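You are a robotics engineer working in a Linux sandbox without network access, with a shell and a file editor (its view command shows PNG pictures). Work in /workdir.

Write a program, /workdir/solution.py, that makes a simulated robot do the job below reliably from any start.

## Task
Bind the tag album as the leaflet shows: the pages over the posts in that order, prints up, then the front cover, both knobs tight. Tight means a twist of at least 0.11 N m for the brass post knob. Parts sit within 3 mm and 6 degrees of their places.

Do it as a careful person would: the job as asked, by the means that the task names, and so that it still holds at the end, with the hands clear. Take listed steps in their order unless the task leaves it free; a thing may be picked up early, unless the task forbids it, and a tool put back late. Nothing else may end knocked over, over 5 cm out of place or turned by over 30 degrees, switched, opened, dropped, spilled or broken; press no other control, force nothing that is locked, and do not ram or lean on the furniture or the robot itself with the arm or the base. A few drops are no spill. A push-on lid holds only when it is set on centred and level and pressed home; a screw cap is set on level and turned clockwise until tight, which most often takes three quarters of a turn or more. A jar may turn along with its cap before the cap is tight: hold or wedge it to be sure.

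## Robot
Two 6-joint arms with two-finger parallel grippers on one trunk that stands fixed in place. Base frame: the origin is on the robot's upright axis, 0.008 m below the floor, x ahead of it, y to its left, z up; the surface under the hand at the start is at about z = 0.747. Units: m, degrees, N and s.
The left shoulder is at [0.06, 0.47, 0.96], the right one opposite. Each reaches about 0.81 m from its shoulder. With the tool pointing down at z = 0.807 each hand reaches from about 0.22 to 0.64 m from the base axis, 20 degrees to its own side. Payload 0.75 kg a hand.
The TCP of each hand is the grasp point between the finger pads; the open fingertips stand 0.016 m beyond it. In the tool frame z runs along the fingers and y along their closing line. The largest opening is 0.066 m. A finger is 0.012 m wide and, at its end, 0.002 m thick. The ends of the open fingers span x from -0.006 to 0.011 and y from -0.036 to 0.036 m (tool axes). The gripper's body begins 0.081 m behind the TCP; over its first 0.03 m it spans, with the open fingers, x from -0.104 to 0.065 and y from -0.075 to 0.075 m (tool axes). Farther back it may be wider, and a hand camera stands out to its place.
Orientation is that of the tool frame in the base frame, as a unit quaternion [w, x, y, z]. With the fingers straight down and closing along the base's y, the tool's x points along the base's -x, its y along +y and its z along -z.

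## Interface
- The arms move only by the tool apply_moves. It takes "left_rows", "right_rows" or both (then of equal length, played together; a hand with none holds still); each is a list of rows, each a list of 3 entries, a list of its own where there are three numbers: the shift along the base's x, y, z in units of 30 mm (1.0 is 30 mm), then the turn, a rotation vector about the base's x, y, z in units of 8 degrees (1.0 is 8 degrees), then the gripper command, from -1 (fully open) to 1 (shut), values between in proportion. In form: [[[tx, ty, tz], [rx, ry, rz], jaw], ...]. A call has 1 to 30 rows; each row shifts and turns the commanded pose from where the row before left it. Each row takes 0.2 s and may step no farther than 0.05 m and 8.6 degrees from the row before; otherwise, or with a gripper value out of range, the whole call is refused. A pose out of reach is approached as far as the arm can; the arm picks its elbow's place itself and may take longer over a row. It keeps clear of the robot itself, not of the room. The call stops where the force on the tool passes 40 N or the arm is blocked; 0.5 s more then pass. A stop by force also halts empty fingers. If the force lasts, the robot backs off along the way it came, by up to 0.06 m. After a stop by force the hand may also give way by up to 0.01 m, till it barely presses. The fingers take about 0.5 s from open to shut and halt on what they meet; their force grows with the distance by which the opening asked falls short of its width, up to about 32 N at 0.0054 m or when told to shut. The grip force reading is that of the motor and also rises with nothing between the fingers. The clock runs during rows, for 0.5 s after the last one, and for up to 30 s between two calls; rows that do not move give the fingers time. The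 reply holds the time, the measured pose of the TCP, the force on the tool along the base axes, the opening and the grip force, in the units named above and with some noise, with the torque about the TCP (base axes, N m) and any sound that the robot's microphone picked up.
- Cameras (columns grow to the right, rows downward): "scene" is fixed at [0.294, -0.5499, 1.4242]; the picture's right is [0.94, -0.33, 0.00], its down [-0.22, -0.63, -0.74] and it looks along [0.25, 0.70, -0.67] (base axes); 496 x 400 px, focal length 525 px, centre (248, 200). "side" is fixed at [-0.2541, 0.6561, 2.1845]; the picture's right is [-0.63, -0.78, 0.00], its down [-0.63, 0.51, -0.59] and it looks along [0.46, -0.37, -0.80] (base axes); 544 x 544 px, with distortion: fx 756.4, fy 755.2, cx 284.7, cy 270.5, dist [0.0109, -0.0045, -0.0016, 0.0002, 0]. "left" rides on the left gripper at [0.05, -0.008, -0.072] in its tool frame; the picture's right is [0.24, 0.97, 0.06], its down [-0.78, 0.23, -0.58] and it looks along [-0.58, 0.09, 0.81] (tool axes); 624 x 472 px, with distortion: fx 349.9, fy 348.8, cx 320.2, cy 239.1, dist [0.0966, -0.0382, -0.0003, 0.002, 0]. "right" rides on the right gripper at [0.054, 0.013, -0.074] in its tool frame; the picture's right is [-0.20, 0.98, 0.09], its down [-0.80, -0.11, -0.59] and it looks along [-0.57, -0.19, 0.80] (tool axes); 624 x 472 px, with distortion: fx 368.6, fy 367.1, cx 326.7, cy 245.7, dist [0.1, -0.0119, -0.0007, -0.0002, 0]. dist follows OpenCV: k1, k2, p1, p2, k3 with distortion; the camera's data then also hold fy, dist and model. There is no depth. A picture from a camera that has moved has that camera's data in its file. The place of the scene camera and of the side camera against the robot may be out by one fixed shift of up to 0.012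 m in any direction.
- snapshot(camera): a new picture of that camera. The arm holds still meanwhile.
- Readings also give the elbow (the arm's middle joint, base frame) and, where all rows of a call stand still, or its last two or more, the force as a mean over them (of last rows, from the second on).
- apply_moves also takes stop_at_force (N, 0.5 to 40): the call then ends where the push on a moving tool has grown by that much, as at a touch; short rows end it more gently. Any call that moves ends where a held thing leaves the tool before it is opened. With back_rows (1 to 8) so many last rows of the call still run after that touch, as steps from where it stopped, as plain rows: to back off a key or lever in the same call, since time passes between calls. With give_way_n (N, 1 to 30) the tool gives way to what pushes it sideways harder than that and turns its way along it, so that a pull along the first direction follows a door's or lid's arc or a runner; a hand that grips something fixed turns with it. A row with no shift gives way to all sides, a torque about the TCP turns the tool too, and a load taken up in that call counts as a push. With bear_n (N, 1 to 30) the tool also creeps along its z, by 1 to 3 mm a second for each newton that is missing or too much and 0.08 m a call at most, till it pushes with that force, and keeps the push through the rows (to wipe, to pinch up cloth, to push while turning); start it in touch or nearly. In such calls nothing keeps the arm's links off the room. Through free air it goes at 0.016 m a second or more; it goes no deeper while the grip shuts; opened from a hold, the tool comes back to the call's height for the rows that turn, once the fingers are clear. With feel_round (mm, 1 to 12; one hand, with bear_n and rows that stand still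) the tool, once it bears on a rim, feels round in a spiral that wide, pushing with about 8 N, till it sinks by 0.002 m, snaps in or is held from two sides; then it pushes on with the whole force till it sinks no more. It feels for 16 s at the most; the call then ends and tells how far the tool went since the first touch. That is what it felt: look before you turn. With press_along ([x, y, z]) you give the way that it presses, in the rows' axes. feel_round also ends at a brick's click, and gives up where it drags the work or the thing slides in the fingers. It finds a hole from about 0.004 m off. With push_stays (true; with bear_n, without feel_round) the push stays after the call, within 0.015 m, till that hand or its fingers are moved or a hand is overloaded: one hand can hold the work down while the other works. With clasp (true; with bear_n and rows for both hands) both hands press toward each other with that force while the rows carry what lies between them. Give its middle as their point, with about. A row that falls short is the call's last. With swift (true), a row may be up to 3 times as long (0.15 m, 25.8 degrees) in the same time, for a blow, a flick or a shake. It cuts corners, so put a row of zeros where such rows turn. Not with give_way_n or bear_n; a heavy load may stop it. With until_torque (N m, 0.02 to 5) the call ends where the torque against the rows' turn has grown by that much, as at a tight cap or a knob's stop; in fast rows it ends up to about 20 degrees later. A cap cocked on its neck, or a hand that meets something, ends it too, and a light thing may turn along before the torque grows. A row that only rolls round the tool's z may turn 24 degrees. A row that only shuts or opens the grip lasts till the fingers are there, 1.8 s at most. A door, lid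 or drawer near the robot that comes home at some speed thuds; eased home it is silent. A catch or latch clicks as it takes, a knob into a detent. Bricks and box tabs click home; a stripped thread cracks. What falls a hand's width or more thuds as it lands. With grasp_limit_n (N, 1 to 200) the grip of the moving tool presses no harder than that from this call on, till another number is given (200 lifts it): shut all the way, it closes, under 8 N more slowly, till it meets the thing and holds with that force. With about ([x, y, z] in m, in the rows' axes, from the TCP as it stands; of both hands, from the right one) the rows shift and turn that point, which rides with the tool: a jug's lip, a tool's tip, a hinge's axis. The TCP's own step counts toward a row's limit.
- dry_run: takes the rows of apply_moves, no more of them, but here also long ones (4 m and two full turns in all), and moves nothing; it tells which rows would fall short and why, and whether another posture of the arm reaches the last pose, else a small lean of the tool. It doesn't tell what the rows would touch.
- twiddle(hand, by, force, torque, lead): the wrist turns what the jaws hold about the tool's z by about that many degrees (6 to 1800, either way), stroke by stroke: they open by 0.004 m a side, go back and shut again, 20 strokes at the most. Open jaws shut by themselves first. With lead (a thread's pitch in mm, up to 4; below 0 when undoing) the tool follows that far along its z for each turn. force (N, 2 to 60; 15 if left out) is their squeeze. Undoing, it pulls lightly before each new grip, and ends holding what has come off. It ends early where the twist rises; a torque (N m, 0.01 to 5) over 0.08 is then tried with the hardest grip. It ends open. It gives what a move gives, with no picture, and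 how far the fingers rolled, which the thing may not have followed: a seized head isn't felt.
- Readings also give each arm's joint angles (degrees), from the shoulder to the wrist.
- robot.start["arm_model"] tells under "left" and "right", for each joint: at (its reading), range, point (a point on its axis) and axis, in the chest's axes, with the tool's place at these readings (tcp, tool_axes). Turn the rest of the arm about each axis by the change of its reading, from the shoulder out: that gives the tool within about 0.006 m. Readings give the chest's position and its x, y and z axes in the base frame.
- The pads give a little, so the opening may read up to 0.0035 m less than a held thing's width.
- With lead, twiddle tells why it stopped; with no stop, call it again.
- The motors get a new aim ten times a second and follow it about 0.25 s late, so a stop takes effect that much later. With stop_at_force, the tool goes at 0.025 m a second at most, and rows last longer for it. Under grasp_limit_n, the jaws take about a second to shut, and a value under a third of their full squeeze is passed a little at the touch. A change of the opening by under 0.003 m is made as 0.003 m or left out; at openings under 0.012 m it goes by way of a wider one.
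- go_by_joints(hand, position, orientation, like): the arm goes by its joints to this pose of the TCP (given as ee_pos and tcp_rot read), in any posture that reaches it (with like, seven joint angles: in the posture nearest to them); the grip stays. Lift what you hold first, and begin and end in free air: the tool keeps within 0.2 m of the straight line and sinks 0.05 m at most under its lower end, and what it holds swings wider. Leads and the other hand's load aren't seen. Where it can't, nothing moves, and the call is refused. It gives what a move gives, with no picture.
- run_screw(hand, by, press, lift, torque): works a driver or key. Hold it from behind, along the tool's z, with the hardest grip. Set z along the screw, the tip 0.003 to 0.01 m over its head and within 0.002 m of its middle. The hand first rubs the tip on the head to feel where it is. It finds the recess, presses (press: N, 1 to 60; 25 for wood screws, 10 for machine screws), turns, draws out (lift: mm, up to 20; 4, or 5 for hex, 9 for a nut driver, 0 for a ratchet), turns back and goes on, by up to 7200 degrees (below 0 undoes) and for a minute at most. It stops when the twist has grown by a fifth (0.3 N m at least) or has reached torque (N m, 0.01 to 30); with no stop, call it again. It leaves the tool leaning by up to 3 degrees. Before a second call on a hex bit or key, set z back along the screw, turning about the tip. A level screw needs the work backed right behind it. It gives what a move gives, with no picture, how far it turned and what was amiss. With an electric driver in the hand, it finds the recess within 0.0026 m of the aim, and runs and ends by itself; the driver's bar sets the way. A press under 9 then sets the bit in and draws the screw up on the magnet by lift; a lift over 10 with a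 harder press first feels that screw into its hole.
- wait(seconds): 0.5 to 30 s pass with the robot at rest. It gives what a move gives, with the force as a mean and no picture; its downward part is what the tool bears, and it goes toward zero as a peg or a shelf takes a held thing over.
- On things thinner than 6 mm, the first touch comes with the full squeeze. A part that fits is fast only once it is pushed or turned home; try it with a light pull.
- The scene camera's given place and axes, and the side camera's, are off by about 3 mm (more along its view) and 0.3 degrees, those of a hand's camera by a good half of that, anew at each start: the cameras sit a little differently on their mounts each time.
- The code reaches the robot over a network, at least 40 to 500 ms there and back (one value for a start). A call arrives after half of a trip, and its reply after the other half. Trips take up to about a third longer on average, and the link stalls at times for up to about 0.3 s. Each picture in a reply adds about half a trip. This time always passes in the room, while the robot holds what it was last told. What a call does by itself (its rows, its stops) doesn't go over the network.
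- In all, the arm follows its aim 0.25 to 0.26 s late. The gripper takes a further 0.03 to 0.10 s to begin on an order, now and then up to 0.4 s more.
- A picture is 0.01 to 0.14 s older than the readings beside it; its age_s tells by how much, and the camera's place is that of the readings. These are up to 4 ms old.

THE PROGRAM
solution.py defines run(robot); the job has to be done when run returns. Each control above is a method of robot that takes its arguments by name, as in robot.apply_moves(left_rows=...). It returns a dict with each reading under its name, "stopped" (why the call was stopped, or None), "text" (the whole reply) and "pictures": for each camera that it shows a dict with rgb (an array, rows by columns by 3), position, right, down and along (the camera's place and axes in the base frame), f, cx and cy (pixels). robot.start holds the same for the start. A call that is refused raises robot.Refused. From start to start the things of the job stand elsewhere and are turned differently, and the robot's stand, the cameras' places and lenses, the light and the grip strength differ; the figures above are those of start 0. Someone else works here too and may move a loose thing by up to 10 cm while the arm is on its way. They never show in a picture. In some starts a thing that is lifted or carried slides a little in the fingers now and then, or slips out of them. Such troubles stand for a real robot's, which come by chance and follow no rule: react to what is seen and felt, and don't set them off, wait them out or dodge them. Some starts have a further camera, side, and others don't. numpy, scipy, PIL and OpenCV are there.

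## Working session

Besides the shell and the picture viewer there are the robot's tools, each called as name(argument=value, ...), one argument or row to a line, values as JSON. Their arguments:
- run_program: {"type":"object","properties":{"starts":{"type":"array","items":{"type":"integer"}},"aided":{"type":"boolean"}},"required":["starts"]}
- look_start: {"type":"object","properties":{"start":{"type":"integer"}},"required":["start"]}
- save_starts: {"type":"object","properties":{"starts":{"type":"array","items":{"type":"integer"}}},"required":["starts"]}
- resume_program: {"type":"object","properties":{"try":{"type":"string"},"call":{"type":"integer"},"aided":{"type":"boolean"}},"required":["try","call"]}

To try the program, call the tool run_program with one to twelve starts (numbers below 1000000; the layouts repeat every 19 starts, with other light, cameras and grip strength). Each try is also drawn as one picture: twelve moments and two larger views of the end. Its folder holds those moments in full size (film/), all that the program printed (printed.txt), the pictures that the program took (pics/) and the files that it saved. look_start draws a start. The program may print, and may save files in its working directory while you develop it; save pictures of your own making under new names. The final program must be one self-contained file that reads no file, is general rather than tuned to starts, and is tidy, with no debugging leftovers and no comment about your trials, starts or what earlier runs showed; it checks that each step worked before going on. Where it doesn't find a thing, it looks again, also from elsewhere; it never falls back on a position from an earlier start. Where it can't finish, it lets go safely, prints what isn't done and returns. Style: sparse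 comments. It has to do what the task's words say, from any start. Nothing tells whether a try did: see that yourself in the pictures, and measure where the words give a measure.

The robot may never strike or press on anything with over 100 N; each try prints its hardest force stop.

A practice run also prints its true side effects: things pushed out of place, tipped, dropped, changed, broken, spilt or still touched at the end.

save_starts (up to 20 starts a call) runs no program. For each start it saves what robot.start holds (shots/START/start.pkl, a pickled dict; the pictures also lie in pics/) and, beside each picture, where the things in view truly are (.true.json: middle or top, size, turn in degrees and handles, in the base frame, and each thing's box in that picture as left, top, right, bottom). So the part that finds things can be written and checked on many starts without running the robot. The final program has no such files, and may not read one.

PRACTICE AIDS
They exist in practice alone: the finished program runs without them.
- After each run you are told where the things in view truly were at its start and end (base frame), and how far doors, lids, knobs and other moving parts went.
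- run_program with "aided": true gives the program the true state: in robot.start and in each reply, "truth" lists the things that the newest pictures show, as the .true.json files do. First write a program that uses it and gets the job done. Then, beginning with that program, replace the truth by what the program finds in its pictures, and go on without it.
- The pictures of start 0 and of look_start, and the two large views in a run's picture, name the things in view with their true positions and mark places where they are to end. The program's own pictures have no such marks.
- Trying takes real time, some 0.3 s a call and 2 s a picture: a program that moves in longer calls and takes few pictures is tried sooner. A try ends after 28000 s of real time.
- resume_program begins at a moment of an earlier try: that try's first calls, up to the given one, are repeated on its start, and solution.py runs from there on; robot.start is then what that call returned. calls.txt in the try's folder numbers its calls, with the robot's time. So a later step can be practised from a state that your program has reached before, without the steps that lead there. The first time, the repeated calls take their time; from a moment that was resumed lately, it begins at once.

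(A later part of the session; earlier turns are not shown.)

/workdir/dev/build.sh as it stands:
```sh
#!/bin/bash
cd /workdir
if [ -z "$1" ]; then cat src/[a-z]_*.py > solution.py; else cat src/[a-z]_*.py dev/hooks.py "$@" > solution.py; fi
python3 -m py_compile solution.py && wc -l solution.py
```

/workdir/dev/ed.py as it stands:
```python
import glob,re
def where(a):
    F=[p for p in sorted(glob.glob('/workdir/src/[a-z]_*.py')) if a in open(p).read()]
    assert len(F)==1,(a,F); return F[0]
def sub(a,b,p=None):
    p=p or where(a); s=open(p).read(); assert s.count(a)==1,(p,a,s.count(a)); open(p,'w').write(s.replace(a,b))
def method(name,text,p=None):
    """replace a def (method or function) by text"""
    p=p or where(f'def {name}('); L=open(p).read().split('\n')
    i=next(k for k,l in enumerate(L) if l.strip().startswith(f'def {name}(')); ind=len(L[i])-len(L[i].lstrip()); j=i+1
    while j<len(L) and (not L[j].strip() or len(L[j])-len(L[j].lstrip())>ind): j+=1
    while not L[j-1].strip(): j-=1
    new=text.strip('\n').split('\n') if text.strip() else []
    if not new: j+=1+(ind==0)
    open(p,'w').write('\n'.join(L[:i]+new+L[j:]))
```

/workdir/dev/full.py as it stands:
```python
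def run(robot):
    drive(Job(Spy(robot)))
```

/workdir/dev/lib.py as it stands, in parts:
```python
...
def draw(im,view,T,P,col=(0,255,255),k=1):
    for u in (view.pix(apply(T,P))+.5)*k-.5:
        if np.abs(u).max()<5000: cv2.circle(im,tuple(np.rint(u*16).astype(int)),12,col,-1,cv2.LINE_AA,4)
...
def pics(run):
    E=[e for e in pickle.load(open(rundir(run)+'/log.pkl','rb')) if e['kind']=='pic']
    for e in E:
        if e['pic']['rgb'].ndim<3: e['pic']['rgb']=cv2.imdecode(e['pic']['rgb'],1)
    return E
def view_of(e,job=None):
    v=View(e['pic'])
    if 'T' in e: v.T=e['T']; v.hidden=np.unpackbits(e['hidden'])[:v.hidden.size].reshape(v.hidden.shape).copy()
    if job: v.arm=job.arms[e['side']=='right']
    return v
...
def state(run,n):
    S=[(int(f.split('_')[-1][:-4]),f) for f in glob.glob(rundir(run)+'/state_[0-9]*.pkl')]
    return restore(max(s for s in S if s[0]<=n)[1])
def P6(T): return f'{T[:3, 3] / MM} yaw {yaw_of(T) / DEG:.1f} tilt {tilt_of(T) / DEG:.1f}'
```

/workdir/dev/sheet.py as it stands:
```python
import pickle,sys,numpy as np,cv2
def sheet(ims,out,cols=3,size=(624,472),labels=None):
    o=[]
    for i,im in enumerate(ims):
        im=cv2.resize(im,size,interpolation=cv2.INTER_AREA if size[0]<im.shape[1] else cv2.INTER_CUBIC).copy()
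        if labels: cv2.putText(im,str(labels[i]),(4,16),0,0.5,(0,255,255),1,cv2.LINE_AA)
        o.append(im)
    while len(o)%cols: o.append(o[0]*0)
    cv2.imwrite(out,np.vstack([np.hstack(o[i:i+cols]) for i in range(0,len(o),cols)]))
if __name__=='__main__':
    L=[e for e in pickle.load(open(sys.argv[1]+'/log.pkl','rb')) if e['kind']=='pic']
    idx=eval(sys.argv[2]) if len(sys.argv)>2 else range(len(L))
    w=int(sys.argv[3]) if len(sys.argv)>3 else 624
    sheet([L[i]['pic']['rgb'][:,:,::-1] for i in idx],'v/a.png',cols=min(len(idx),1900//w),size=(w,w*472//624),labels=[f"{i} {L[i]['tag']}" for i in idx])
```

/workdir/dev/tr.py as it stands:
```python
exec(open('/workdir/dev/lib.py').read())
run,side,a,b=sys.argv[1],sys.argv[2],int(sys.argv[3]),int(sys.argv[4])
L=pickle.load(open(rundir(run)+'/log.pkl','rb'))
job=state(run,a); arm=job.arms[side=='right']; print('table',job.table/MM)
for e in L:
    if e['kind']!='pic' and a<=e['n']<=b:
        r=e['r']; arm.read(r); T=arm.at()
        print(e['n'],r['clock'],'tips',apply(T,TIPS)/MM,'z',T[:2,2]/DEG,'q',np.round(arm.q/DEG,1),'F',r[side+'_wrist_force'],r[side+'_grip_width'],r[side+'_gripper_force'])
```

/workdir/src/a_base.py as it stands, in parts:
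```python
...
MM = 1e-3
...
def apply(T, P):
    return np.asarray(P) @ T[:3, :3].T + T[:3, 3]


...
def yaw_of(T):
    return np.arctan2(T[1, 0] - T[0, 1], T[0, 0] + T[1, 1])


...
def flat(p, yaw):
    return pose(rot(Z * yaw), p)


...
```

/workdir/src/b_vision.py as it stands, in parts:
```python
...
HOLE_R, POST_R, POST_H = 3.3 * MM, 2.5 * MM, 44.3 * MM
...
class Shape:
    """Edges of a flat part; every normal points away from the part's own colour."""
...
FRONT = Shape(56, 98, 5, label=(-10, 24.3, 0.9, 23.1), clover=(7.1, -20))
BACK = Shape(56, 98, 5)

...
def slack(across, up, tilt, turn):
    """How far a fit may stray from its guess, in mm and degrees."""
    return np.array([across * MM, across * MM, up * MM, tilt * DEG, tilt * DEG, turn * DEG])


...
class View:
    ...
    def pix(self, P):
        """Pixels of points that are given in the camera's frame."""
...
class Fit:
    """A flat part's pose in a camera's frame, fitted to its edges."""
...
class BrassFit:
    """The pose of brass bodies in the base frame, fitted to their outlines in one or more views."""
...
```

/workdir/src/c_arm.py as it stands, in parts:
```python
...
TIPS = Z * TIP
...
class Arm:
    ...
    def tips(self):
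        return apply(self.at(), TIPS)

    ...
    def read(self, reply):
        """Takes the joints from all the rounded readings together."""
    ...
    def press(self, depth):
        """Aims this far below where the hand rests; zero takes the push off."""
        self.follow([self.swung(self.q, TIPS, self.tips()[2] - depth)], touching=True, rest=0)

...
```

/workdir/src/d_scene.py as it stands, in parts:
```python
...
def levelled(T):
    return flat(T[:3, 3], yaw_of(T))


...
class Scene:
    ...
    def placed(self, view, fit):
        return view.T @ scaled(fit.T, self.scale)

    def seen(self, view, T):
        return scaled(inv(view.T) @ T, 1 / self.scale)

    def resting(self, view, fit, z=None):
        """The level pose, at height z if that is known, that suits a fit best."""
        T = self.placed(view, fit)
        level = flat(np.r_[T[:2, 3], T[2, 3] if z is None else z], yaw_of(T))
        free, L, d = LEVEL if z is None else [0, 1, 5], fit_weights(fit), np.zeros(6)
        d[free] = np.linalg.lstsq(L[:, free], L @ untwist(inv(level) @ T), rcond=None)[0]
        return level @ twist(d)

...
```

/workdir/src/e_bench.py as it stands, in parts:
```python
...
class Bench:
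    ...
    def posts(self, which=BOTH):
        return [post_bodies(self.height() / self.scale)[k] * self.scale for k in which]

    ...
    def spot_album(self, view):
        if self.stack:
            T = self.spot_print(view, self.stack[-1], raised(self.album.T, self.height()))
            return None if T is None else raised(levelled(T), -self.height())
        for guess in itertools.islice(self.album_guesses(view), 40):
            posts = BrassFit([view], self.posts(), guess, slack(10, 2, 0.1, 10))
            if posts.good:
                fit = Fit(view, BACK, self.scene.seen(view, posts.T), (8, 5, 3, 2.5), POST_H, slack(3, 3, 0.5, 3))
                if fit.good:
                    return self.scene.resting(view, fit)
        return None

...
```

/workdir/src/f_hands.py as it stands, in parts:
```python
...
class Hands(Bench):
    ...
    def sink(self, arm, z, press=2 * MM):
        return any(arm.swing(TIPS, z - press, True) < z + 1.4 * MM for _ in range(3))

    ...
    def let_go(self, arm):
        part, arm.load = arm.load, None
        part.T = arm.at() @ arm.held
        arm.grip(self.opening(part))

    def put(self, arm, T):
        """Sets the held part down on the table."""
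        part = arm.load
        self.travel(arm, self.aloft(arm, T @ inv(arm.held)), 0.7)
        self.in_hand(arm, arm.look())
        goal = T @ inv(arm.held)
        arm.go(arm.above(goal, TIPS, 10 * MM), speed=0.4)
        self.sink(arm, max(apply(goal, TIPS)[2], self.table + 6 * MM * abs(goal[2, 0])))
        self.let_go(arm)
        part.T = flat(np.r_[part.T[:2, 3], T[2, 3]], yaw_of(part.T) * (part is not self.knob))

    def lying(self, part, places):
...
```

```bash
cd /workdir && cat > dev/t27.py <<'E'
exec(open('/workdir/dev/lib.py').read())
ims=[];tags=[]
for run,ns in (('023_start1',(25,32,37,41)),('023_start2',(25,32,36,40))):
    job=state(run,40); s=job.scale
    for e in pics(run):
        if e['n'] in ns:
            v=view_of(e,job); G=job.album.T.copy(); G[2,3]=job.table+5*MM*s
            p=BrassFit([v],job.posts(),G,slack(10,.3,.1,10)); f=Fit(v,BACK,job.scene.seen(v,p.T),(8,5,3,2.5),POST_H,slack(3,3,.5,3))
            print(e['n'],P6(p.T),p.hits,round(p.share,2),'|',f.good,round(f.share,2),P6(job.scene.placed(v,f)))
            im=v.rgb[:,:,::-1].copy(); T=job.scene.seen(v,p.T); draw(im,v,T,BACK.P[::2]); draw(im,v,T,BACK.body,(0,0,255))
            c=np.clip(v.pix(T[:3,3]).astype(int),[170,150],[454,322]); ims.append(im[c[1]-150:c[1]+150,c[0]-170:c[0]+170]); tags.append(e['tag'])
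sheet(ims,'/workdir/v/a.png',4,(442,390),tags)
E
python3 dev/t27.py
```

```text
25 [514.68  -3.64 745.04] yaw 49.0 tilt 0.0 [44  0] 0.92 | True 0.99 [515.48  -4.09 742.67] yaw 48.4 tilt 0.3
32 [514.44  -4.7  745.03] yaw 48.6 tilt 0.0 [44  0] 0.92 | True 1.0 [515.26  -3.92 742.48] yaw 48.6 tilt 0.4
37 [514.93  -3.56 745.01] yaw 48.5 tilt 0.0 [44 44] 0.92 | True 0.99 [517.68  -5.34 741.96] yaw 48.6 tilt 1.0
41 [515.21  -3.59 744.96] yaw 48.5 tilt 0.0 [45 41] 0.9 | True 0.84 [516.68  -4.65 743.07] yaw 48.6 tilt 0.2
25 [540.77 -66.3  746.95] yaw -99.8 tilt 0.0 [16  0] 0.84 | True 0.85 [541.98 -65.46 746.85] yaw -99.9 tilt 0.0
32 [542.6  -65.62 746.95] yaw -99.8 tilt 0.0 [0 0] 0.0 | True 0.93 [540.94 -66.43 751.2 ] yaw -99.9 tilt 0.1
36 [540.33 -64.53 746.92] yaw -99.6 tilt 0.0 [42 44] 0.9 | True 0.81 [539.34 -65.3  749.67] yaw -99.9 tilt 0.2
40 [539.69 -64.33 746.87] yaw -99.7 tilt 0.0 [37 41] 0.81 | True 1.0 [541.63 -64.59 744.46] yaw -99.7 tilt 0.2
```

View /workdir/v/a.png

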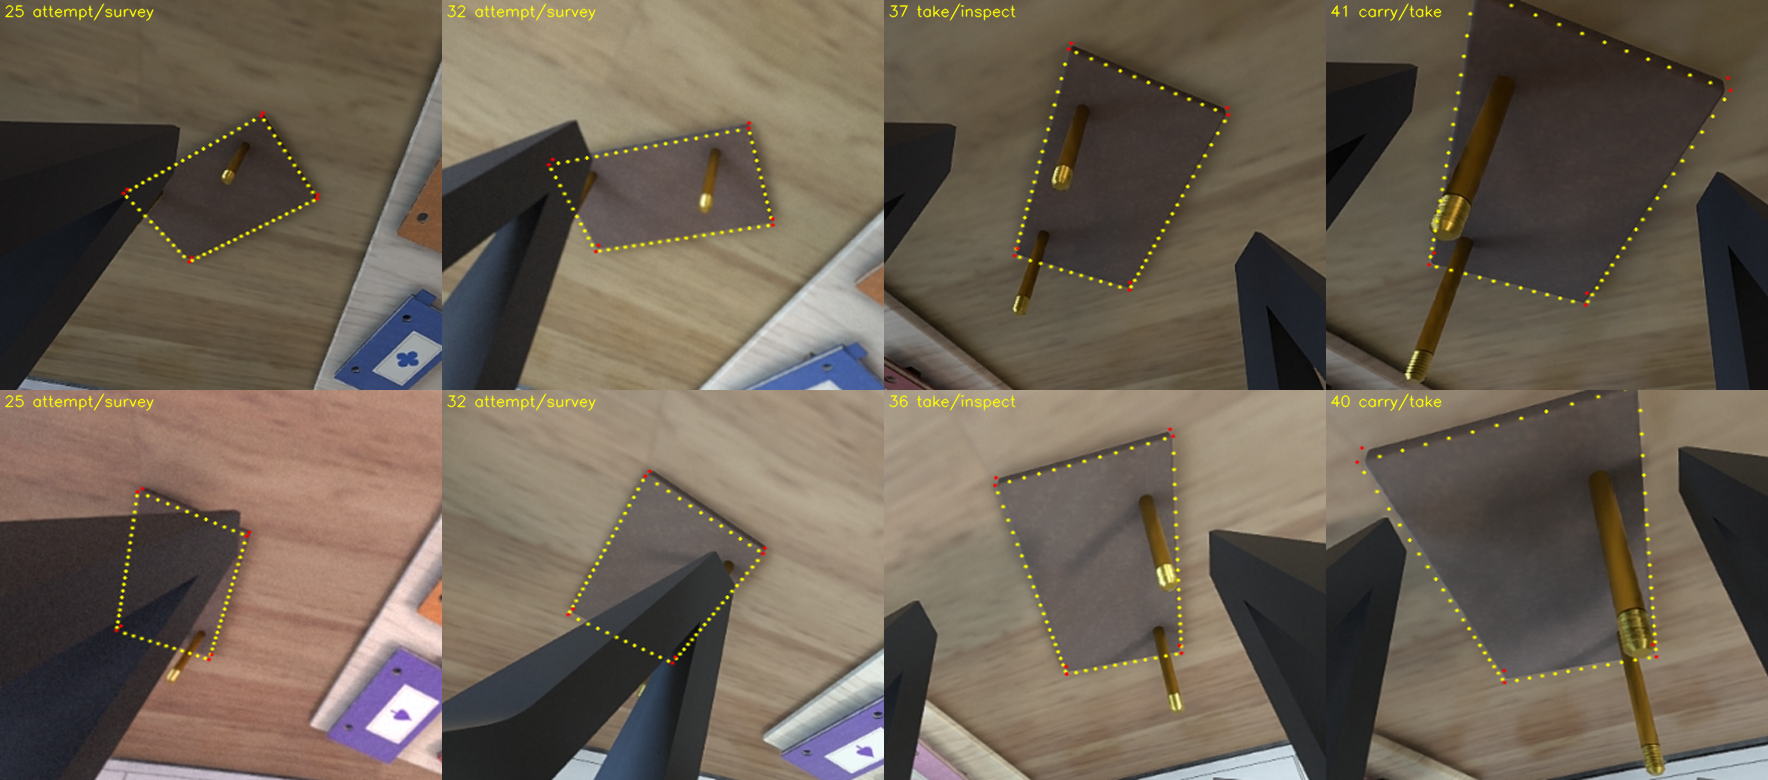

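```bash
cd /workdir && python3 - <<'E'
exec(open('/workdir/dev/ed.py').read())
sub("BACK = Shape(56, 98, 5)","BACK = Shape(55.2, 97, 5)")
sub("slack(10, 2, 0.1, 10))","slack(10, 0.3, 0.1, 10))")
sub("""                fit = Fit(view, BACK, self.scene.seen(view, posts.T), (8, 5, 3, 2.5), POST_H, slack(3, 3, 0.5, 3))
                if fit.good:
                    return self.scene.resting(view, fit)
""","""                if Fit(view, BACK, self.scene.seen(view, posts.T), (8, 5, 3, 2.5), POST_H, slack(3, 3, 0.5, 3)).good:
                    return levelled(posts.T)
""")
sub("""        self.sink(arm, max(apply(goal, TIPS)[2], self.table + 6 * MM * abs(goal[2, 0])))
        self.let_go(arm)
        part.T = flat(np.r_[part.T[:2, 3], T[2, 3]], yaw_of(part.T) * (part is not self.knob))
""","""        touch = max(apply(goal, TIPS)[2], self.table + 6 * MM * abs(goal[2, 0]) - MM)
        self.sink(arm, touch, 6 * MM)
        z = T[2, 3] + min(arm.tips()[2] - touch, 2 * MM)
        arm.press(0)
        self.let_go(arm)
        part.T = flat(np.r_[part.T[:2, 3], z], yaw_of(part.T) * (part is not self.knob))
""")
E
dev/build.sh dev/full.py
```

```text
1726 solution.py
```

run_program(
  starts=[1,2],
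  aided=true,
)

```text
start 1: the program ran to its end; ended at 554 s after 364 calls; force stops 8, the hardest at 50 N; side effects: tj front is still touched; tj knob1 is still touched; picture: runs/024_start1/film.png
truly, at the start (base frame, m): album back cover middle [0.516, -0.005, 0.762], turned 48.0 degrees; blue album page middle [0.584, 0.138, 0.756], turned 76.0 degrees; yellow album page middle [0.63, -0.261, 0.758], turned 76.0 degrees; red album page middle [0.618, -0.17, 0.758], turned -81.0 degrees; green album page middle [0.442, 0.231, 0.756], turned -90.0 degrees; pink album page middle [0.478, -0.282, 0.758], turned -77.0 degrees; purple album page middle [0.478, -0.18, 0.758], turned 71.0 degrees; orange album page middle [0.449, 0.125, 0.756], turned 86.0 degrees; album front cover middle [0.578, 0.243, 0.756], turned -102.0 degrees; brass post knob middle [0.627, -0.325, 0.754], turned -12.0 degrees; brass post knob middle [0.527, -0.363, 0.754], turned -145.0 degrees; page board middle [0.512, 0.186, 0.746], turned -87.0 degrees; yellow t-shirt middle [0.41, -0.741, 0.766], its own corners (two of the hem, then the upper outer ends) [[0.474, -0.753, 0.74], [0.438, -0.668, 0.74], [0.405, -0.644, 0.74], [0.461, -0.818, 0.74]], the middle of its top edge [0.309, -0.729, 0.74], 20% lying open
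truly, at the end (base frame, m): album back cover middle [0.311, -0.155, 0.762], turned -17.0 degrees; blue album page middle [0.312, -0.151, 0.745], turned -16.0 degrees; yellow album page middle [0.312, -0.151, 0.75], turned -16.0 degrees; red album page middle [0.311, -0.151, 0.754], turned -17.0 degrees; green album page middle [0.312, -0.151, 0.758], turned -18.0 degrees; pink album page middle [0.312, -0.151, 0.763], turned -18.0 degrees; purple album page middle [0.312, -0.15, 0.767], turned -18.0 degrees; orange album page middle [0.313, -0.15, 0.772], turned -17.0 degrees; album front cover middle [0.311, -0.154, 0.777], turned -17.0 degrees; brass post knob middle [0.627, -0.325, 0.754], turned -12.0 degrees; brass post knob middle [0.284, -0.137, 0.791], turned 137.0 degrees; page board middle [0.512, 0.186, 0.746], turned -87.0 degrees; cover board middle [0.552, -0.26, 0.747], turned -84.0 degrees
marks [2, 32, 34, 76, 101, 142, 170, 201, 227, 254, 278] clock 554.2
32 cal [[-0.0, 0.1, -0.1, -0.3, 0.6, -3.5], [1.2, 0.2, -0.4, -2.9, -0.2, 1.1]] misfit [1.11 6.08] 41 s 0.965
34 blyeregrpipuor
342 TROUBLE the right arm was stopped: stopped in row 6 (right hand): the force on ['go', 'follow', 'play']
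346 !! stopped in row 6 (right hand): the force on the tool passed its limit at 40 N (the reading []
346 TROUBLE the right arm was stopped: stopped in row 6 (right hand): the force on ['go', 'follow', 'play']
351 !! stopped in row 5 (right hand): the force on the tool passed its limit at 40 N (the reading []
351 TROUBLE the right arm was stopped: stopped in row 5 (right hand): the force on ['swing', 'follow', 'play']
356 !! stopped in row 5 (right hand): the force on the tool passed its limit at 40 N (the reading []
356 TROUBLE the right arm was stopped: stopped in row 5 (right hand): the force on ['swing', 'follow', 'play']
360 !! stopped in row 7 (right hand): the force on the tool passed its limit at 40 N (the reading []
360 TROUBLE the right arm was stopped: stopped in row 7 (right hand): the force on ['go', 'follow', 'play']
364 !! stopped in row 7 (right hand): the force on the tool passed its limit at 40 N (the reading []
364 TROUBLE the right arm was stopped: stopped in row 7 (right hand): the force on ['go', 'follow', 'play']
364 GAVE UP the right arm was stopped: stopped in row 7 (right hand): the force on the tool passed its limit at 40 N (the readings are from after the stop); the commanded pose is now the measured one

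start 2: the program ran to its end; ended at 877 s after 585 calls; force stops 0; side effects: none; picture: runs/024_start2/film.png
truly, at the start (base frame, m): album back cover middle [0.542, -0.065, 0.767], turned -100.0 degrees; blue album page middle [0.488, -0.23, 0.759], turned -77.0 degrees; yellow album page middle [0.641, -0.314, 0.759], turned -83.0 degrees; red album page middle [0.613, 0.188, 0.759], turned 53.0 degrees; green album page middle [0.498, -0.323, 0.759], turned -83.0 degrees; pink album page middle [0.633, -0.227, 0.759], turned -94.0 degrees; purple album page middle [0.596, 0.09, 0.759], turned 71.0 degrees; orange album page middle [0.47, 0.123, 0.759], turned 73.0 degrees; album front cover middle [0.491, 0.213, 0.76], turned -84.0 degrees; brass post knob middle [0.623, -0.406, 0.756], turned 138.0 degrees; brass post knob middle [0.542, -0.37, 0.756], turned 97.0 degrees; cover board middle [0.562, -0.304, 0.749], turned -87.0 degrees; page board middle [0.539, 0.152, 0.749], turned -104.0 degrees
truly, at the end (base frame, m): album back cover middle [0.307, 0.052, 0.767], turned -97.0 degrees; blue album page middle [0.312, 0.051, 0.748], turned -97.0 degrees; yellow album page middle [0.311, 0.051, 0.753], turned -97.0 degrees; red album page middle [0.311, 0.051, 0.758], turned -97.0 degrees; green album page middle [0.312, 0.052, 0.762], turned -97.0 degrees; pink album page middle [0.311, 0.051, 0.767], turned -96.0 degrees; purple album page middle [0.31, 0.051, 0.772], turned -96.0 degrees; orange album page middle [0.311, 0.052, 0.776], turned -96.0 degrees; album front cover middle [0.306, 0.052, 0.781], turned -96.0 degrees; brass post knob middle [0.623, -0.406, 0.756], turned 138.0 degrees; brass post knob middle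 [0.341, 0.068, 0.791], turned 15.0 degrees; page board middle [0.539, 0.152, 0.749], turned -104.0 degrees; cover board middle [0.562, -0.304, 0.749], turned -87.0 degrees
marks [2, 32, 38, 83, 117, 151, 177, 251, 303, 327, 390, 442] clock 877.0
32 cal [[-0.5, 0.0, 0.1, 1.1, 0.7, -5.2], [1.7, 0.3, -0.3, -4.3, 0.0, 3.4]] misfit [1.07 2.75] 46 s 1.048
38 blyeregrpipuor
363 TROUBLE the front cover has moved ['bind', 'fetch', 'take']
415 TROUBLE a knob has moved ['cap', 'fetch', 'take']
558 TROUBLE the knob is not on its post ['attempt', 'tighten', 'grip_knob']
585 TROUBLE a pose is out of the right arm's reach ['hand', 'wound_back', 'solve']
585 TROUBLE a pose is out of the right arm's reach ['hand', 'wound_back', 'solve']
585 TROUBLE a pose is out of the right arm's reach ['hand', 'wound_back', 'solve']
585 TROUBLE a pose is out of the right arm's reach ['hand', 'wound_back', 'solve']
585 TROUBLE a pose is out of the right arm's reach ['hand', 'wound_back', 'solve']
585 TROUBLE a pose is out of the right arm's reach ['hand', 'wound_back', 'solve']
585 TROUBLE a pose is out of the right arm's reach ['hand', 'wound_back', 'solve']
585 TROUBLE a pose is out of the right arm's reach ['hand', 'wound_back', 'solve']
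585 GAVE UP a pose is out of the right arm's reach
```

```bash
cd /workdir && awk '($1>=278 && $1<=338) || /TROUBLE/ && $1<338' runs/024_start1/trace.txt | cut -c1-200; echo; awk '($1>=424 && $1<=585) && !/aim|swing|twist/' runs/024_start2/trace.txt | cut -c1-170 | awk '!/roll/ || $1<=460 || $1>=525 || $4>140'
```

```text
   278 spot left the front cover [310.28  -4.03 778.3 ] yaw 89.6 tilt 0.0 [([0.311, -0.005, 0.776], 89.0, 0)]
   280 spot left a knob False [([0.627, -0.325, 0.754], -12.0, 0), ([0.527, -0.363, 0.754], -145.0, 0)]
   282 spot left a knob False [([0.627, -0.325, 0.754], -12.0, 0), ([0.527, -0.363, 0.754], -145.0, 0)]
   284 spot left a knob False [([0.627, -0.325, 0.754], -12.0, 0), ([0.527, -0.363, 0.754], -145.0, 0)]
   286 spot left a knob False [([0.627, -0.325, 0.754], -12.0, 0), ([0.527, -0.363, 0.754], -145.0, 0)]
   288 spot left a knob False [([0.627, -0.325, 0.754], -12.0, 0), ([0.527, -0.363, 0.754], -145.0, 0)]
   290 spot left a knob False [([0.627, -0.325, 0.754], -12.0, 0), ([0.527, -0.363, 0.754], -145.0, 0)]
   292 spot left a knob False [([0.627, -0.325, 0.754], -12.0, 0), ([0.527, -0.363, 0.754], -145.0, 0)]
   294 spot right a knob [ 531.49 -369.21  751.61] yaw 0.0 tilt 0.0 [([0.627, -0.325, 0.754], -12.0, 0), ([0.527, -0.363, 0.754], -145.0, 0)]
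   296 spot right the back cover [310.05  -5.89 743.79] yaw 89.9 tilt 0.0 [([0.31, -0.005, 0.762], 90.0, 0)]
   298 spot right a knob [ 528.51 -361.95  760.06] yaw 0.0 tilt 0.0 [([0.627, -0.325, 0.754], -12.0, 0), ([0.527, -0.363, 0.754], -145.0, 0)]
   300 spot right a knob [ 529.11 -362.11  760.1 ] yaw 0.0 tilt 0.0 [([0.627, -0.325, 0.754], -12.0, 0), ([0.527, -0.363, 0.754], -145.0, 0)]
   305 aim calls 3 [-0.29 -0.44  0.16]
   306 spot right a knob [ 528.37 -362.04  760.02] yaw 0.0 tilt 0.0 [([0.627, -0.325, 0.754], -12.0, 0), ([0.527, -0.363, 0.754], -145.0, 0)]
   307 swing miss -0.7 z 749.3 True
   309 in_hand True 0.0153 [ 2.41 -0.    5.03] up [0.18 0.  ] [ 528.52 -361.26  759.94] yaw -0.2 tilt 0.3 [([0.627, -0.325, 0.754], -12.0, 0), ([0.527, -0.362, 0.754], -144.0, 0)]
   313 in_hand True 0.0151 [ 1.91 -0.    5.03] up [0.18 0.  ] [273.64 -30.3  812.63] yaw -147.2 tilt 0.4 [([0.627, -0.325, 0.754], -12.0, 0), ([0.274, -0.029, 0.807], 73.0, 1)]
   313 posts calls 3 [310.83  -5.17 744.27] yaw 89.9 tilt 0.0 (array([37]), 0.77, -0.1) [([0.31, -0.005, 0.762], 90.0, 0)]
   314 aim calls 0 [-0.55  0.91 -0.15]
   315 swing miss 1.1 z 792.1
   316 aim calls 1 [-0.57 -0.03 -0.13]
   317 in_hand True 0.0151 [ 1.91 -0.    5.03] up [ 0.18 -0.  ] [282.08 -21.46 805.52] yaw -147.3 tilt 0.8 [([0.627, -0.325, 0.754], -12.0, 0), ([0.283, -0.02, 0.799], 73.0, 1)]
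   318 swing miss 5.6 z 785.6 True
   319 swing miss 5.9 z 785.9 True 0.0012
   320 roll q6 149 lag 0.94 T 0.02 [278.07 -23.06 788.  ] 8.5 0.0151
   321 in_hand True 0.0151 [ 1.76 -0.01  5.03] up [0.18 0.  ] [278.23 -21.46 798.95] yaw -86.6 tilt 0.3 [([0.627, -0.325, 0.754], -12.0, 0), ([0.278, -0.019, 0.793], 136.0, 2)]
   322 roll q6 -149 lag -0.78 T -0.09 [281.9  -26.24 785.41] 5.9 0.015
   323 swing miss -1.9 z 798.1
   325 in_hand True 0.015 [ 0.71 -0.01  5.02] up [0.18 0.  ] [275.75 -26.91 814.99] yaw -147.4 tilt 0.3 [([0.627, -0.325, 0.754], -12.0, 0), ([0.276, -0.025, 0.809], 75.0, 1)]
   327 in_hand True 0.015 [ 0.65 -0.02  5.02] up [0.18 0.  ] [271.66 -27.89 812.6 ] yaw -147.5 tilt 0.1 [([0.627, -0.325, 0.754], -12.0, 0), ([0.272, -0.026, 0.807], 75.0, 0)]
   329 in_hand True 0.015 [ 0.62 -0.03  5.01] up [0.17 0.  ] [267.67 -23.59 811.77] yaw -147.4 tilt 0.2 [([0.627, -0.325, 0.754], -12.0, 0), ([0.268, -0.022, 0.806], 75.0, 0)]
329 TROUBLE the posts are not where they were ['cap', 'offer', 'see_posts']
   333 in_hand True 0.015 [ 0.94 -0.03  5.02] up [0.17 0.  ] [ 281.63 -150.35  822.86] yaw -90.0 tilt 0.4 [([0.627, -0.325, 0.754], -12.0, 0), ([0.281, -0.149, 0.817], 132.0, 1)]
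334 !! stopped in row 7 (right hand): the force on the tool passed its limit at 45 N (the reading []
334 TROUBLE the right arm was stopped: stopped in row 7 (right hand): the force on ['go', 'follow', 'play']
   337 in_hand True 0.015 [ 1.57 -0.03  5.02] up [0.17 0.  ] [ 280.77 -148.57  823.14] yaw -90.1 tilt 0.2 [([0.627, -0.325, 0.754], -12.0, 0), ([0.28, -0.149, 0.825], 135.0, 4)]
338 !! stopped in row 7 (right hand): the force on the tool passed its limit at 46 N (the reading []
338 TROUBLE the right arm was stopped: stopped in row 7 (right hand): the force on ['go', 'follow', 'play']

   426 in_hand True 0.0165 [1.23 0.   2.15] up [ 0.58 -0.  ] [ 541.49 -369.44  762.76] yaw 0.0 tilt 0.8 [([0.623, -0.406, 0.756], 138.0, 0), ([0.542, -0.37, 0.756], 98.0,
   430 in_hand True 0.0165 [1.16 0.   2.14] up [ 0.58 -0.  ] [328.55  19.76 817.1 ] yaw -152.3 tilt 0.0 [([0.623, -0.406, 0.756], 138.0, 0), ([0.33, 0.021, 0.81], -54.0, 
   430 posts calls 3 [302.32   6.69 746.46] yaw -88.0 tilt 0.0 (array([34]), 0.71, 0.2) [([0.303, 0.008, 0.767], -89.0, 0)]
   437 in_hand True 0.0165 [ 1.24 -0.01  2.14] up [0.58 0.  ] [334.29  27.91 807.97] yaw -152.2 tilt 0.6 [([0.623, -0.406, 0.756], 138.0, 0), ([0.336, 0.029, 0.801], -54.
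   439 roll q6 149 lag 0.55 T 0.05 [333.49  27.03 787.9 ] 11.0 0.0164
   440 in_hand True 0.0164 [ 1.31 -0.    2.14] up [ 0.58 -0.  ] [333.5   28.52 801.78] yaw -91.7 tilt 0.8 [([0.623, -0.406, 0.756], 138.0, 0), ([0.335, 0.029, 0.795], 9.0
   444 roll q6 -149 lag -0.81 T 0.02 [334.34  34.1  805.8 ] -2.9 0.066
   445 spot right the back cover [301.29   8.03 746.08] yaw -89.0 tilt 0.0 [([0.302, 0.01, 0.767], -90.0, 0)]
   451 roll q6 -112 lag 0.24 T 0.01 [333.46  28.12 789.01] 6.6 0.0164
   452 roll q6 -74 lag 0.09 T 0.04 [333.48  28.36 789.14] 6.0 0.0164
   453 roll q6 -36 lag 0.39 T 0.02 [333.6   28.37 788.96] 6.2 0.0164
   454 roll q6 2 lag -0.21 T 0.02 [333.67  28.49 788.85] 5.4 0.0164
   455 roll q6 40 lag 0.12 T 0.06 [333.79  28.57 788.81] 6.8 0.0164
   456 roll q6 78 lag 0.51 T 0.04 [333.64  28.57 788.79] 5.5 0.0164
   457 roll q6 116 lag 0.19 T 0.01 [333.75  29.22 788.47] 11.0 0.0164
   458 roll q6 149 lag 0.78 T 0.06 [333.87  29.38 788.34] 10.6 0.0164
   459 roll q6 150 lag -0.58 T -0.08 [333.93  29.54 788.19] 12.6 0.0163
   464 spot right the back cover [302.52  10.14 746.11] yaw -88.9 tilt 0.0 [([0.303, 0.012, 0.767], -90.0, 0)]
   477 roll q6 150 lag 0.14 T 0.06 [335.34  34.66 789.65] 11.8 0.0165
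   478 roll q6 150 lag -0.67 T -0.01 [335.27  34.7  789.65] 10.1 0.0165
   483 spot right the back cover [303.9   16.83 746.08] yaw -90.2 tilt 0.0 [([0.305, 0.019, 0.767], -91.0, 0)]
   499 roll q6 150 lag 0.52 T 0.04 [337.14  40.32 788.18] 10.7 0.0165
   500 roll q6 150 lag -0.47 T -0.06 [337.27  40.16 788.24] 9.7 0.0165
   505 spot right the back cover [304.57  20.8  746.41] yaw -89.6 tilt 0.0 [([0.306, 0.023, 0.767], -91.0, 0)]
   517 roll q6 150 lag 0.52 T 0.05 [337.73  46.82 789.74] 7.7 0.0165
   518 roll q6 150 lag -0.73 T -0.03 [337.79  46.75 789.73] 7.4 0.0165
   524 spot right the back cover [302.87  33.76 746.33] yaw -94.8 tilt 0.0 [([0.305, 0.035, 0.767], -96.0, 0)]
   531 roll q6 -113 lag 0.10 T 0.04 [338.15  53.39 788.68] 10.7 0.0165
   532 roll q6 -74 lag 0.01 T 0.01 [338.07  53.9  788.67] 10.1 0.0165
   533 roll q6 -37 lag 0.28 T 0.03 [337.81  54.02 788.52] 7.1 0.0165
   534 roll q6 1 lag 0.26 T 0.05 [337.13  54.05 788.43] 6.9 0.0165
   535 roll q6 39 lag 0.34 T 0.02 [337.1   54.77 788.13] 12.3 0.0165
   536 roll q6 77 lag 0.27 T 0.05 [336.72  55.29 788.06] 6.7 0.0165
   537 roll q6 115 lag 0.46 T 0.07 [337.32  55.72 787.93] 9.9 0.0165
   538 roll q6 150 lag 0.41 T -0.00 [337.86  55.99 787.77] 12.5 0.0165
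   539 roll q6 150 lag -0.58 T -0.03 [337.84  55.86 787.81] 11.4 0.0165
   545 spot right the back cover [305.03  42.15 745.89] yaw -95.1 tilt 0.0 [([0.306, 0.043, 0.767], -96.0, 0)]
558 TROUBLE the knob is not on its post ['attempt', 'tighten', 'grip_knob']
   562 spot right the back cover [304.37  41.27 746.36] yaw -95.9 tilt 0.0 [([0.306, 0.043, 0.767], -96.0, 0)]
   571 roll q6 -113 lag 0.33 T 0.03 [339.84  61.21 786.7 ] 8.3 0.0165
   572 roll q6 -74 lag 0.13 T 0.03 [339.98  61.59 786.36] 13.5 0.0165
   573 roll q6 -36 lag 0.13 T 0.03 [339.56  61.51 786.19] 14.0 0.0165
   574 roll q6 2 lag 0.20 T 0.06 [339.23  61.55 786.16] 12.7 0.0165
   575 roll q6 40 lag -0.29 T 0.02 [338.46  61.25 786.18] 6.0 0.0165
   576 roll q6 78 lag -0.11 T 0.03 [338.01  61.26 785.66] 13.8 0.0165
   577 roll q6 116 lag 0.20 T 0.02 [338.26  61.52 785.49] 12.3 0.0163
   578 roll q6 150 lag 0.21 T 0.04 [338.76  62.16 785.2 ] 12.8 0.0162
   579 roll q6 150 lag -0.80 T -0.09 [338.5   61.78 785.2 ] 9.2 0.0162
   585 spot right the back cover [304.5   50.98 745.96] yaw -95.5 tilt 0.0 [([0.307, 0.052, 0.767], -97.0, 0)]
585 TROUBLE a pose is out of the right arm's reach ['hand', 'wound_back', 'solve']
585 TROUBLE a pose is out of the right arm's reach ['hand', 'wound_back', 'solve']
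585 TROUBLE a pose is out of the right arm's reach ['hand', 'wound_back', 'solve']
585 TROUBLE a pose is out of the right arm's reach ['hand', 'wound_back', 'solve']
585 TROUBLE a pose is out of the right arm's reach ['hand', 'wound_back', 'solve']
585 TROUBLE a pose is out of the right arm's reach ['hand', 'wound_back', 'solve']
585 TROUBLE a pose is out of the right arm's reach ['hand', 'wound_back', 'solve']
585 TROUBLE a pose is out of the right arm's reach ['hand', 'wound_back', 'solve']
585 GAVE UP a pose is out of the right arm's reach
```

```bash
cd /workdir && python3 dev/tr.py 024_start2 right 499 531 | cut -c1-150; python3 dev/tr.py 024_start2 right 546 559 | cut -c1-150; python3 dev/tr.py 024_start1 right 316 323 | cut -c1-150
```

```text
table 741.7265529232842
499 756.5 tips [337.14  40.32 788.18] z [-0.45 -0.46] q [ 59.7  59.1  41.9   4.5  79.5 150.1] F [1.6, 2.6, 10.7] 0.0165 33.6
500 757.2 tips [337.27  40.16 788.24] z [-0.45 -0.46] q [ 59.7  59.1  42.    4.5  79.5 150.1] F [-2.0, -2.7, 9.7] 0.0165 33.3
501 758.1 tips [337.52  41.32 793.04] z [-0.5  -0.34] q [ 59.7  59.   41.1   4.6  80.3 150.1] F [-1.8, -4.4, -1.7] 0.0165 32.6
502 759.1 tips [337.05  41.57 793.03] z [-0.59 -0.29] q [ 59.7  59.   41.1   4.7  80.3 150.1] F [-1.6, -2.7, -0.1] 0.0355 0.0
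503 760.7 tips [337.86  44.78 804.14] z [-0.38  0.51] q [ 59.7  58.4  40.2   4.9  81.  150.1] F [0.5, -0.8, -2.9] 0.066 0.0
504 764.1 tips [338.3   45.96 806.6 ] z [0.14 0.8 ] q [  59.9   58.    40.5    4.5   80.6 -149.1] F [2.0, 3.7, -2.1] 0.066 0.0
506 765.5 tips [339.25  45.16 808.23] z [0.84 1.45] q [  59.9   56.6   43.     4.2   78.6 -150.2] F [6.4, 11.9, -1.0] 0.036 0.2
507 767.3 tips [337.72  42.23 790.75] z [0.12 0.08] q [  59.9   58.6   42.4    4.2   78.8 -150.2] F [-3.1, -6.4, 0.6] 0.036 0.2
508 768.3 tips [337.92  42.6  790.75] z [0.17 0.15] q [  59.9   58.6   42.3    4.2   78.7 -150.2] F [1.9, 2.1, 2.1] 0.0165 33.4
509 769.1 tips [338.09  42.84 790.82] z [0.2  0.23] q [  59.9   58.6   42.3    4.2   78.6 -150.2] F [-1.3, -2.6, 6.8] 0.0165 33.1
510 770.0 tips [338.62  43.64 790.53] z [ 0.29 -0.  ] q [  59.9   59.2   41.2    4.    79.3 -112.8] F [-0.6, -2.6, 11.0] 0.0165 33.1
511 771.0 tips [338.3   44.34 790.48] z [ 0.25 -0.11] q [ 60.   59.6  40.5   4.   79.8 -74.5] F [-7.1, -10.4, 5.6] 0.0165 33.4
512 772.0 tips [337.88  44.43 790.13] z [ 0.28 -0.24] q [ 60.1  59.7  40.3   3.9  80.  -36.6] F [-6.6, -8.9, 5.4] 0.0165 33.3
513 773.0 tips [336.92  44.72 790.23] z [ 0.07 -0.49] q [60.1 60.1 39.5  4.  80.7  1.2] F [-2.5, -4.1, 9.2] 0.0165 33.0
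514 774.0 tips [336.24  45.56 790.19] z [-0.04 -0.37] q [60.2 60.2 39.4  4.2 80.7 39.3] F [-5.3, -7.6, 4.1] 0.0165 32.8
515 775.2 tips [336.55  46.47 790.16] z [-0.09 -0.  ] q [60.1 60.1 39.5  4.4 80.3 77.6] F [3.8, 7.6, 12.6] 0.0165 33.0
516 776.2 tips [336.94  46.91 789.93] z [-0.15  0.29] q [ 60.   60.   39.8   4.6  79.9 115. ] F [1.7, 3.1, 9.6] 0.0165 33.0
517 777.2 tips [337.73  46.82 789.74] z [-0.07  0.47] q [ 59.9  59.8  40.2   4.6  79.5 150.2] F [0.3, 1.4, 7.7] 0.0165 33.3
518 778.0 tips [337.79  46.75 789.73] z [-0.08  0.47] q [ 59.9  59.8  40.2   4.6  79.5 150.4] F [0.0, 1.6, 7.4] 0.0165 33.1
519 779.1 tips [337.76  50.44 798.17] z [-0.17  1.14] q [ 60.   59.8  38.7   5.   80.5 150.5] F [1.6, 3.8, -0.5] 0.0165 33.2
520 780.0 tips [338.07  49.8  797.73] z [-0.07  0.99] q [ 60.   59.7  38.8   4.9  80.5 150.5] F [-4.6, -8.8, -0.8] 0.0355 0.0
521 781.4 tips [336.1   47.65 812.64] z [-0.48  0.69] q [ 59.9  58.5  38.5   5.1  82.6 150.5] F [2.8, 6.3, -2.8] 0.066 0.1
522 788.1 tips [336.94  42.96 812.17] z [0.61 0.01] q [ 60.1  57.1  41.1   3.7  81.4 -85.7] F [6.7, 11.9, -1.4] 0.066 0.0
523 790.7 tips [336.73  41.96 814.19] z [0.29 0.45] q [  59.9   56.3   42.3    4.2   80.7 -149.4] F [6.2, 9.7, -0.6] 0.066 0.0
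525 792.4 tips [332.5   48.47 812.78] z [-0.07  0.15] q [  60.5   58.5   38.4    4.4   82.9 -150. ] F [-6.5, -10.6, -0.2] 0.066 0.0
526 793.6 tips [340.4   55.21 805.74] z [0.8  1.55] q [  60.2   60.3   36.1    4.3   81.7 -150. ] F [-6.4, -10.7, 0.8] 0.036 0.1
527 795.2 tips [338.47  55.   807.01] z [0.29 1.46] q [  60.2   60.3   35.9    4.7   82.2 -150.1] F [-4.6, -7.9, -0.8] 0.036 0.1
528 796.8 tips [337.23  52.31 789.38] z [-0.34  0.36] q [  60.2   62.1   35.7    4.7   81.9 -150.1] F [2.3, 2.8, 2.3] 0.036 0.0
529 797.8 tips [337.19  52.27 789.28] z [-0.39  0.37] q [  60.2   62.1   35.7    4.8   81.9 -150.1] F [-1.5, -1.9, 1.5] 0.0165 33.5
530 798.6 tips [337.1   52.87 788.74] z [-0.52  0.15] q [  60.2   62.8   34.4    4.8   82.7 -150.1] F [-7.5, -13.4, 8.5] 0.0165 32.8
531 799.8 tips [338.15  53.39 788.68] z [-0.13  0.45] q [  60.2   62.5   35.1    4.6   82.  -112.5] F [-5.2, -6.3, 10.7] 0.0165 33.1
table 741.7265529232842
546 821.5 tips [331.43  47.15 812.47] z [ 0.16 -0.1 ] q [  60.7   58.    39.4    4.1   82.5 -149.9] F [6.2, 9.9, -1.9] 0.066 0.1
547 822.9 tips [341.54  62.87 804.75] z [0.62 1.41] q [  60.4   64.7   27.6    4.4   86.  -150. ] F [-6.3, -11.1, -0.2] 0.036 0.0
548 824.5 tips [341.37  62.14 799.98] z [0.47 1.15] q [  60.4   65.1   27.7    4.4   85.8 -150. ] F [0.2, -0.2, -0.3] 0.036 0.0
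549 826.1 tips [342.33  64.38 810.61] z [0.7  1.47] q [  60.4   65.6   24.7    4.3   87.9 -149.8] F [-5.2, -10.2, 0.2] 0.036 0.0
550 827.7 tips [342.92  66.08 811.1 ] z [0.97 1.87] q [  60.5   65.6   24.7    4.3   87.5 -149.8] F [-2.4, -7.2, -1.1] 0.036 0.0
551 829.2 tips [343.96  68.43 820.51] z [1.3  2.51] q [  60.5   65.5   23.     4.3   88.5 -149.8] F [-1.9, -2.7, 0.6] 0.036 0.0
552 830.9 tips [344.25  70.03 827.91] z [1.52 2.97] q [  60.5   65.4   21.8    4.3   89.3 -149.7] F [2.4, 3.4, 1.6] 0.036 0.0
553 832.4 tips [344.97  71.96 836.57] z [1.66 3.46] q [  60.5   66.4   18.3    4.4   91.4 -149.7] F [-4.7, -7.2, 0.7] 0.036 0.1
554 834.0 tips [346.44  72.23 833.52] z [2.   3.43] q [  60.5   66.6   18.4    4.1   90.9 -149.7] F [2.5, 4.4, 0.1] 0.036 0.0
555 836.4 tips [343.74  67.06 795.79] z [0.77 1.12] q [  60.5   69.7   19.4    4.1   89.5 -149.7] F [-0.2, -1.3, 3.2] 0.036 0.1
556 837.6 tips [345.56  71.32 798.86] z [1.25 2.28] q [  60.5   69.6   18.9    4.2   88.7 -149.7] F [-0.2, -2.2, 3.2] 0.036 0.1
557 839.0 tips [346.41  73.06 792.8 ] z [1.46 2.69] q [  60.5   69.8   19.8    4.2   87.2 -149.7] F [0.1, -0.6, 3.2] 0.036 0.1
558 840.0 tips [346.7   73.53 796.64] z [1.55 2.86] q [  60.5   69.6   19.4    4.2   87.6 -149.7] F [-6.1, -10.8, 1.7] 0.0 25.6
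559 841.0 tips [345.99  72.72 791.55] z [1.39 2.58] q [  60.5   69.8   20.1    4.2   87.1 -149.7] F [0.3, 0.2, 2.4] 0.036 0.0
table 739.9565547978065
316 485.6 tips [280.62 -22.4  794.63] z [0.57 0.79] q [  62.6   38.4   81.2    2.7   59.9 -149.9] F [0.9, 1.9, -0.9] 0.0151 33.4
318 487.3 tips [279.45 -24.53 788.18] z [0.13 0.07] q [  62.6   39.1   81.1    2.8   60.  -149.9] F [-4.0, -6.4, 8.3] 0.0151 32.7
319 490.5 tips [280.15 -23.37 788.42] z [0.01 0.01] q [  62.6   39.4   80.5    2.9   60.4 -149.9] F [-1.0, -1.6, 8.4] 0.0151 33.0
320 493.9 tips [278.07 -23.06 788.  ] z [-0.07 -0.06] q [ 62.8  39.4  80.6   3.   60.4 149.1] F [-1.4, -2.0, 8.5] 0.0151 32.6
322 497.5 tips [281.9  -26.24 785.41] z [-0.11 -0.55] q [  62.3   39.8   80.5    2.7   60.6 -148.6] F [-1.1, -5.3, 5.9] 0.015 33.0
323 499.3 tips [285.14 -21.29 800.59] z [0.61 0.88] q [  62.2   38.2   80.1    2.7   61.  -148.6] F [0.5, 2.6, -3.3] 0.015 33.2
```

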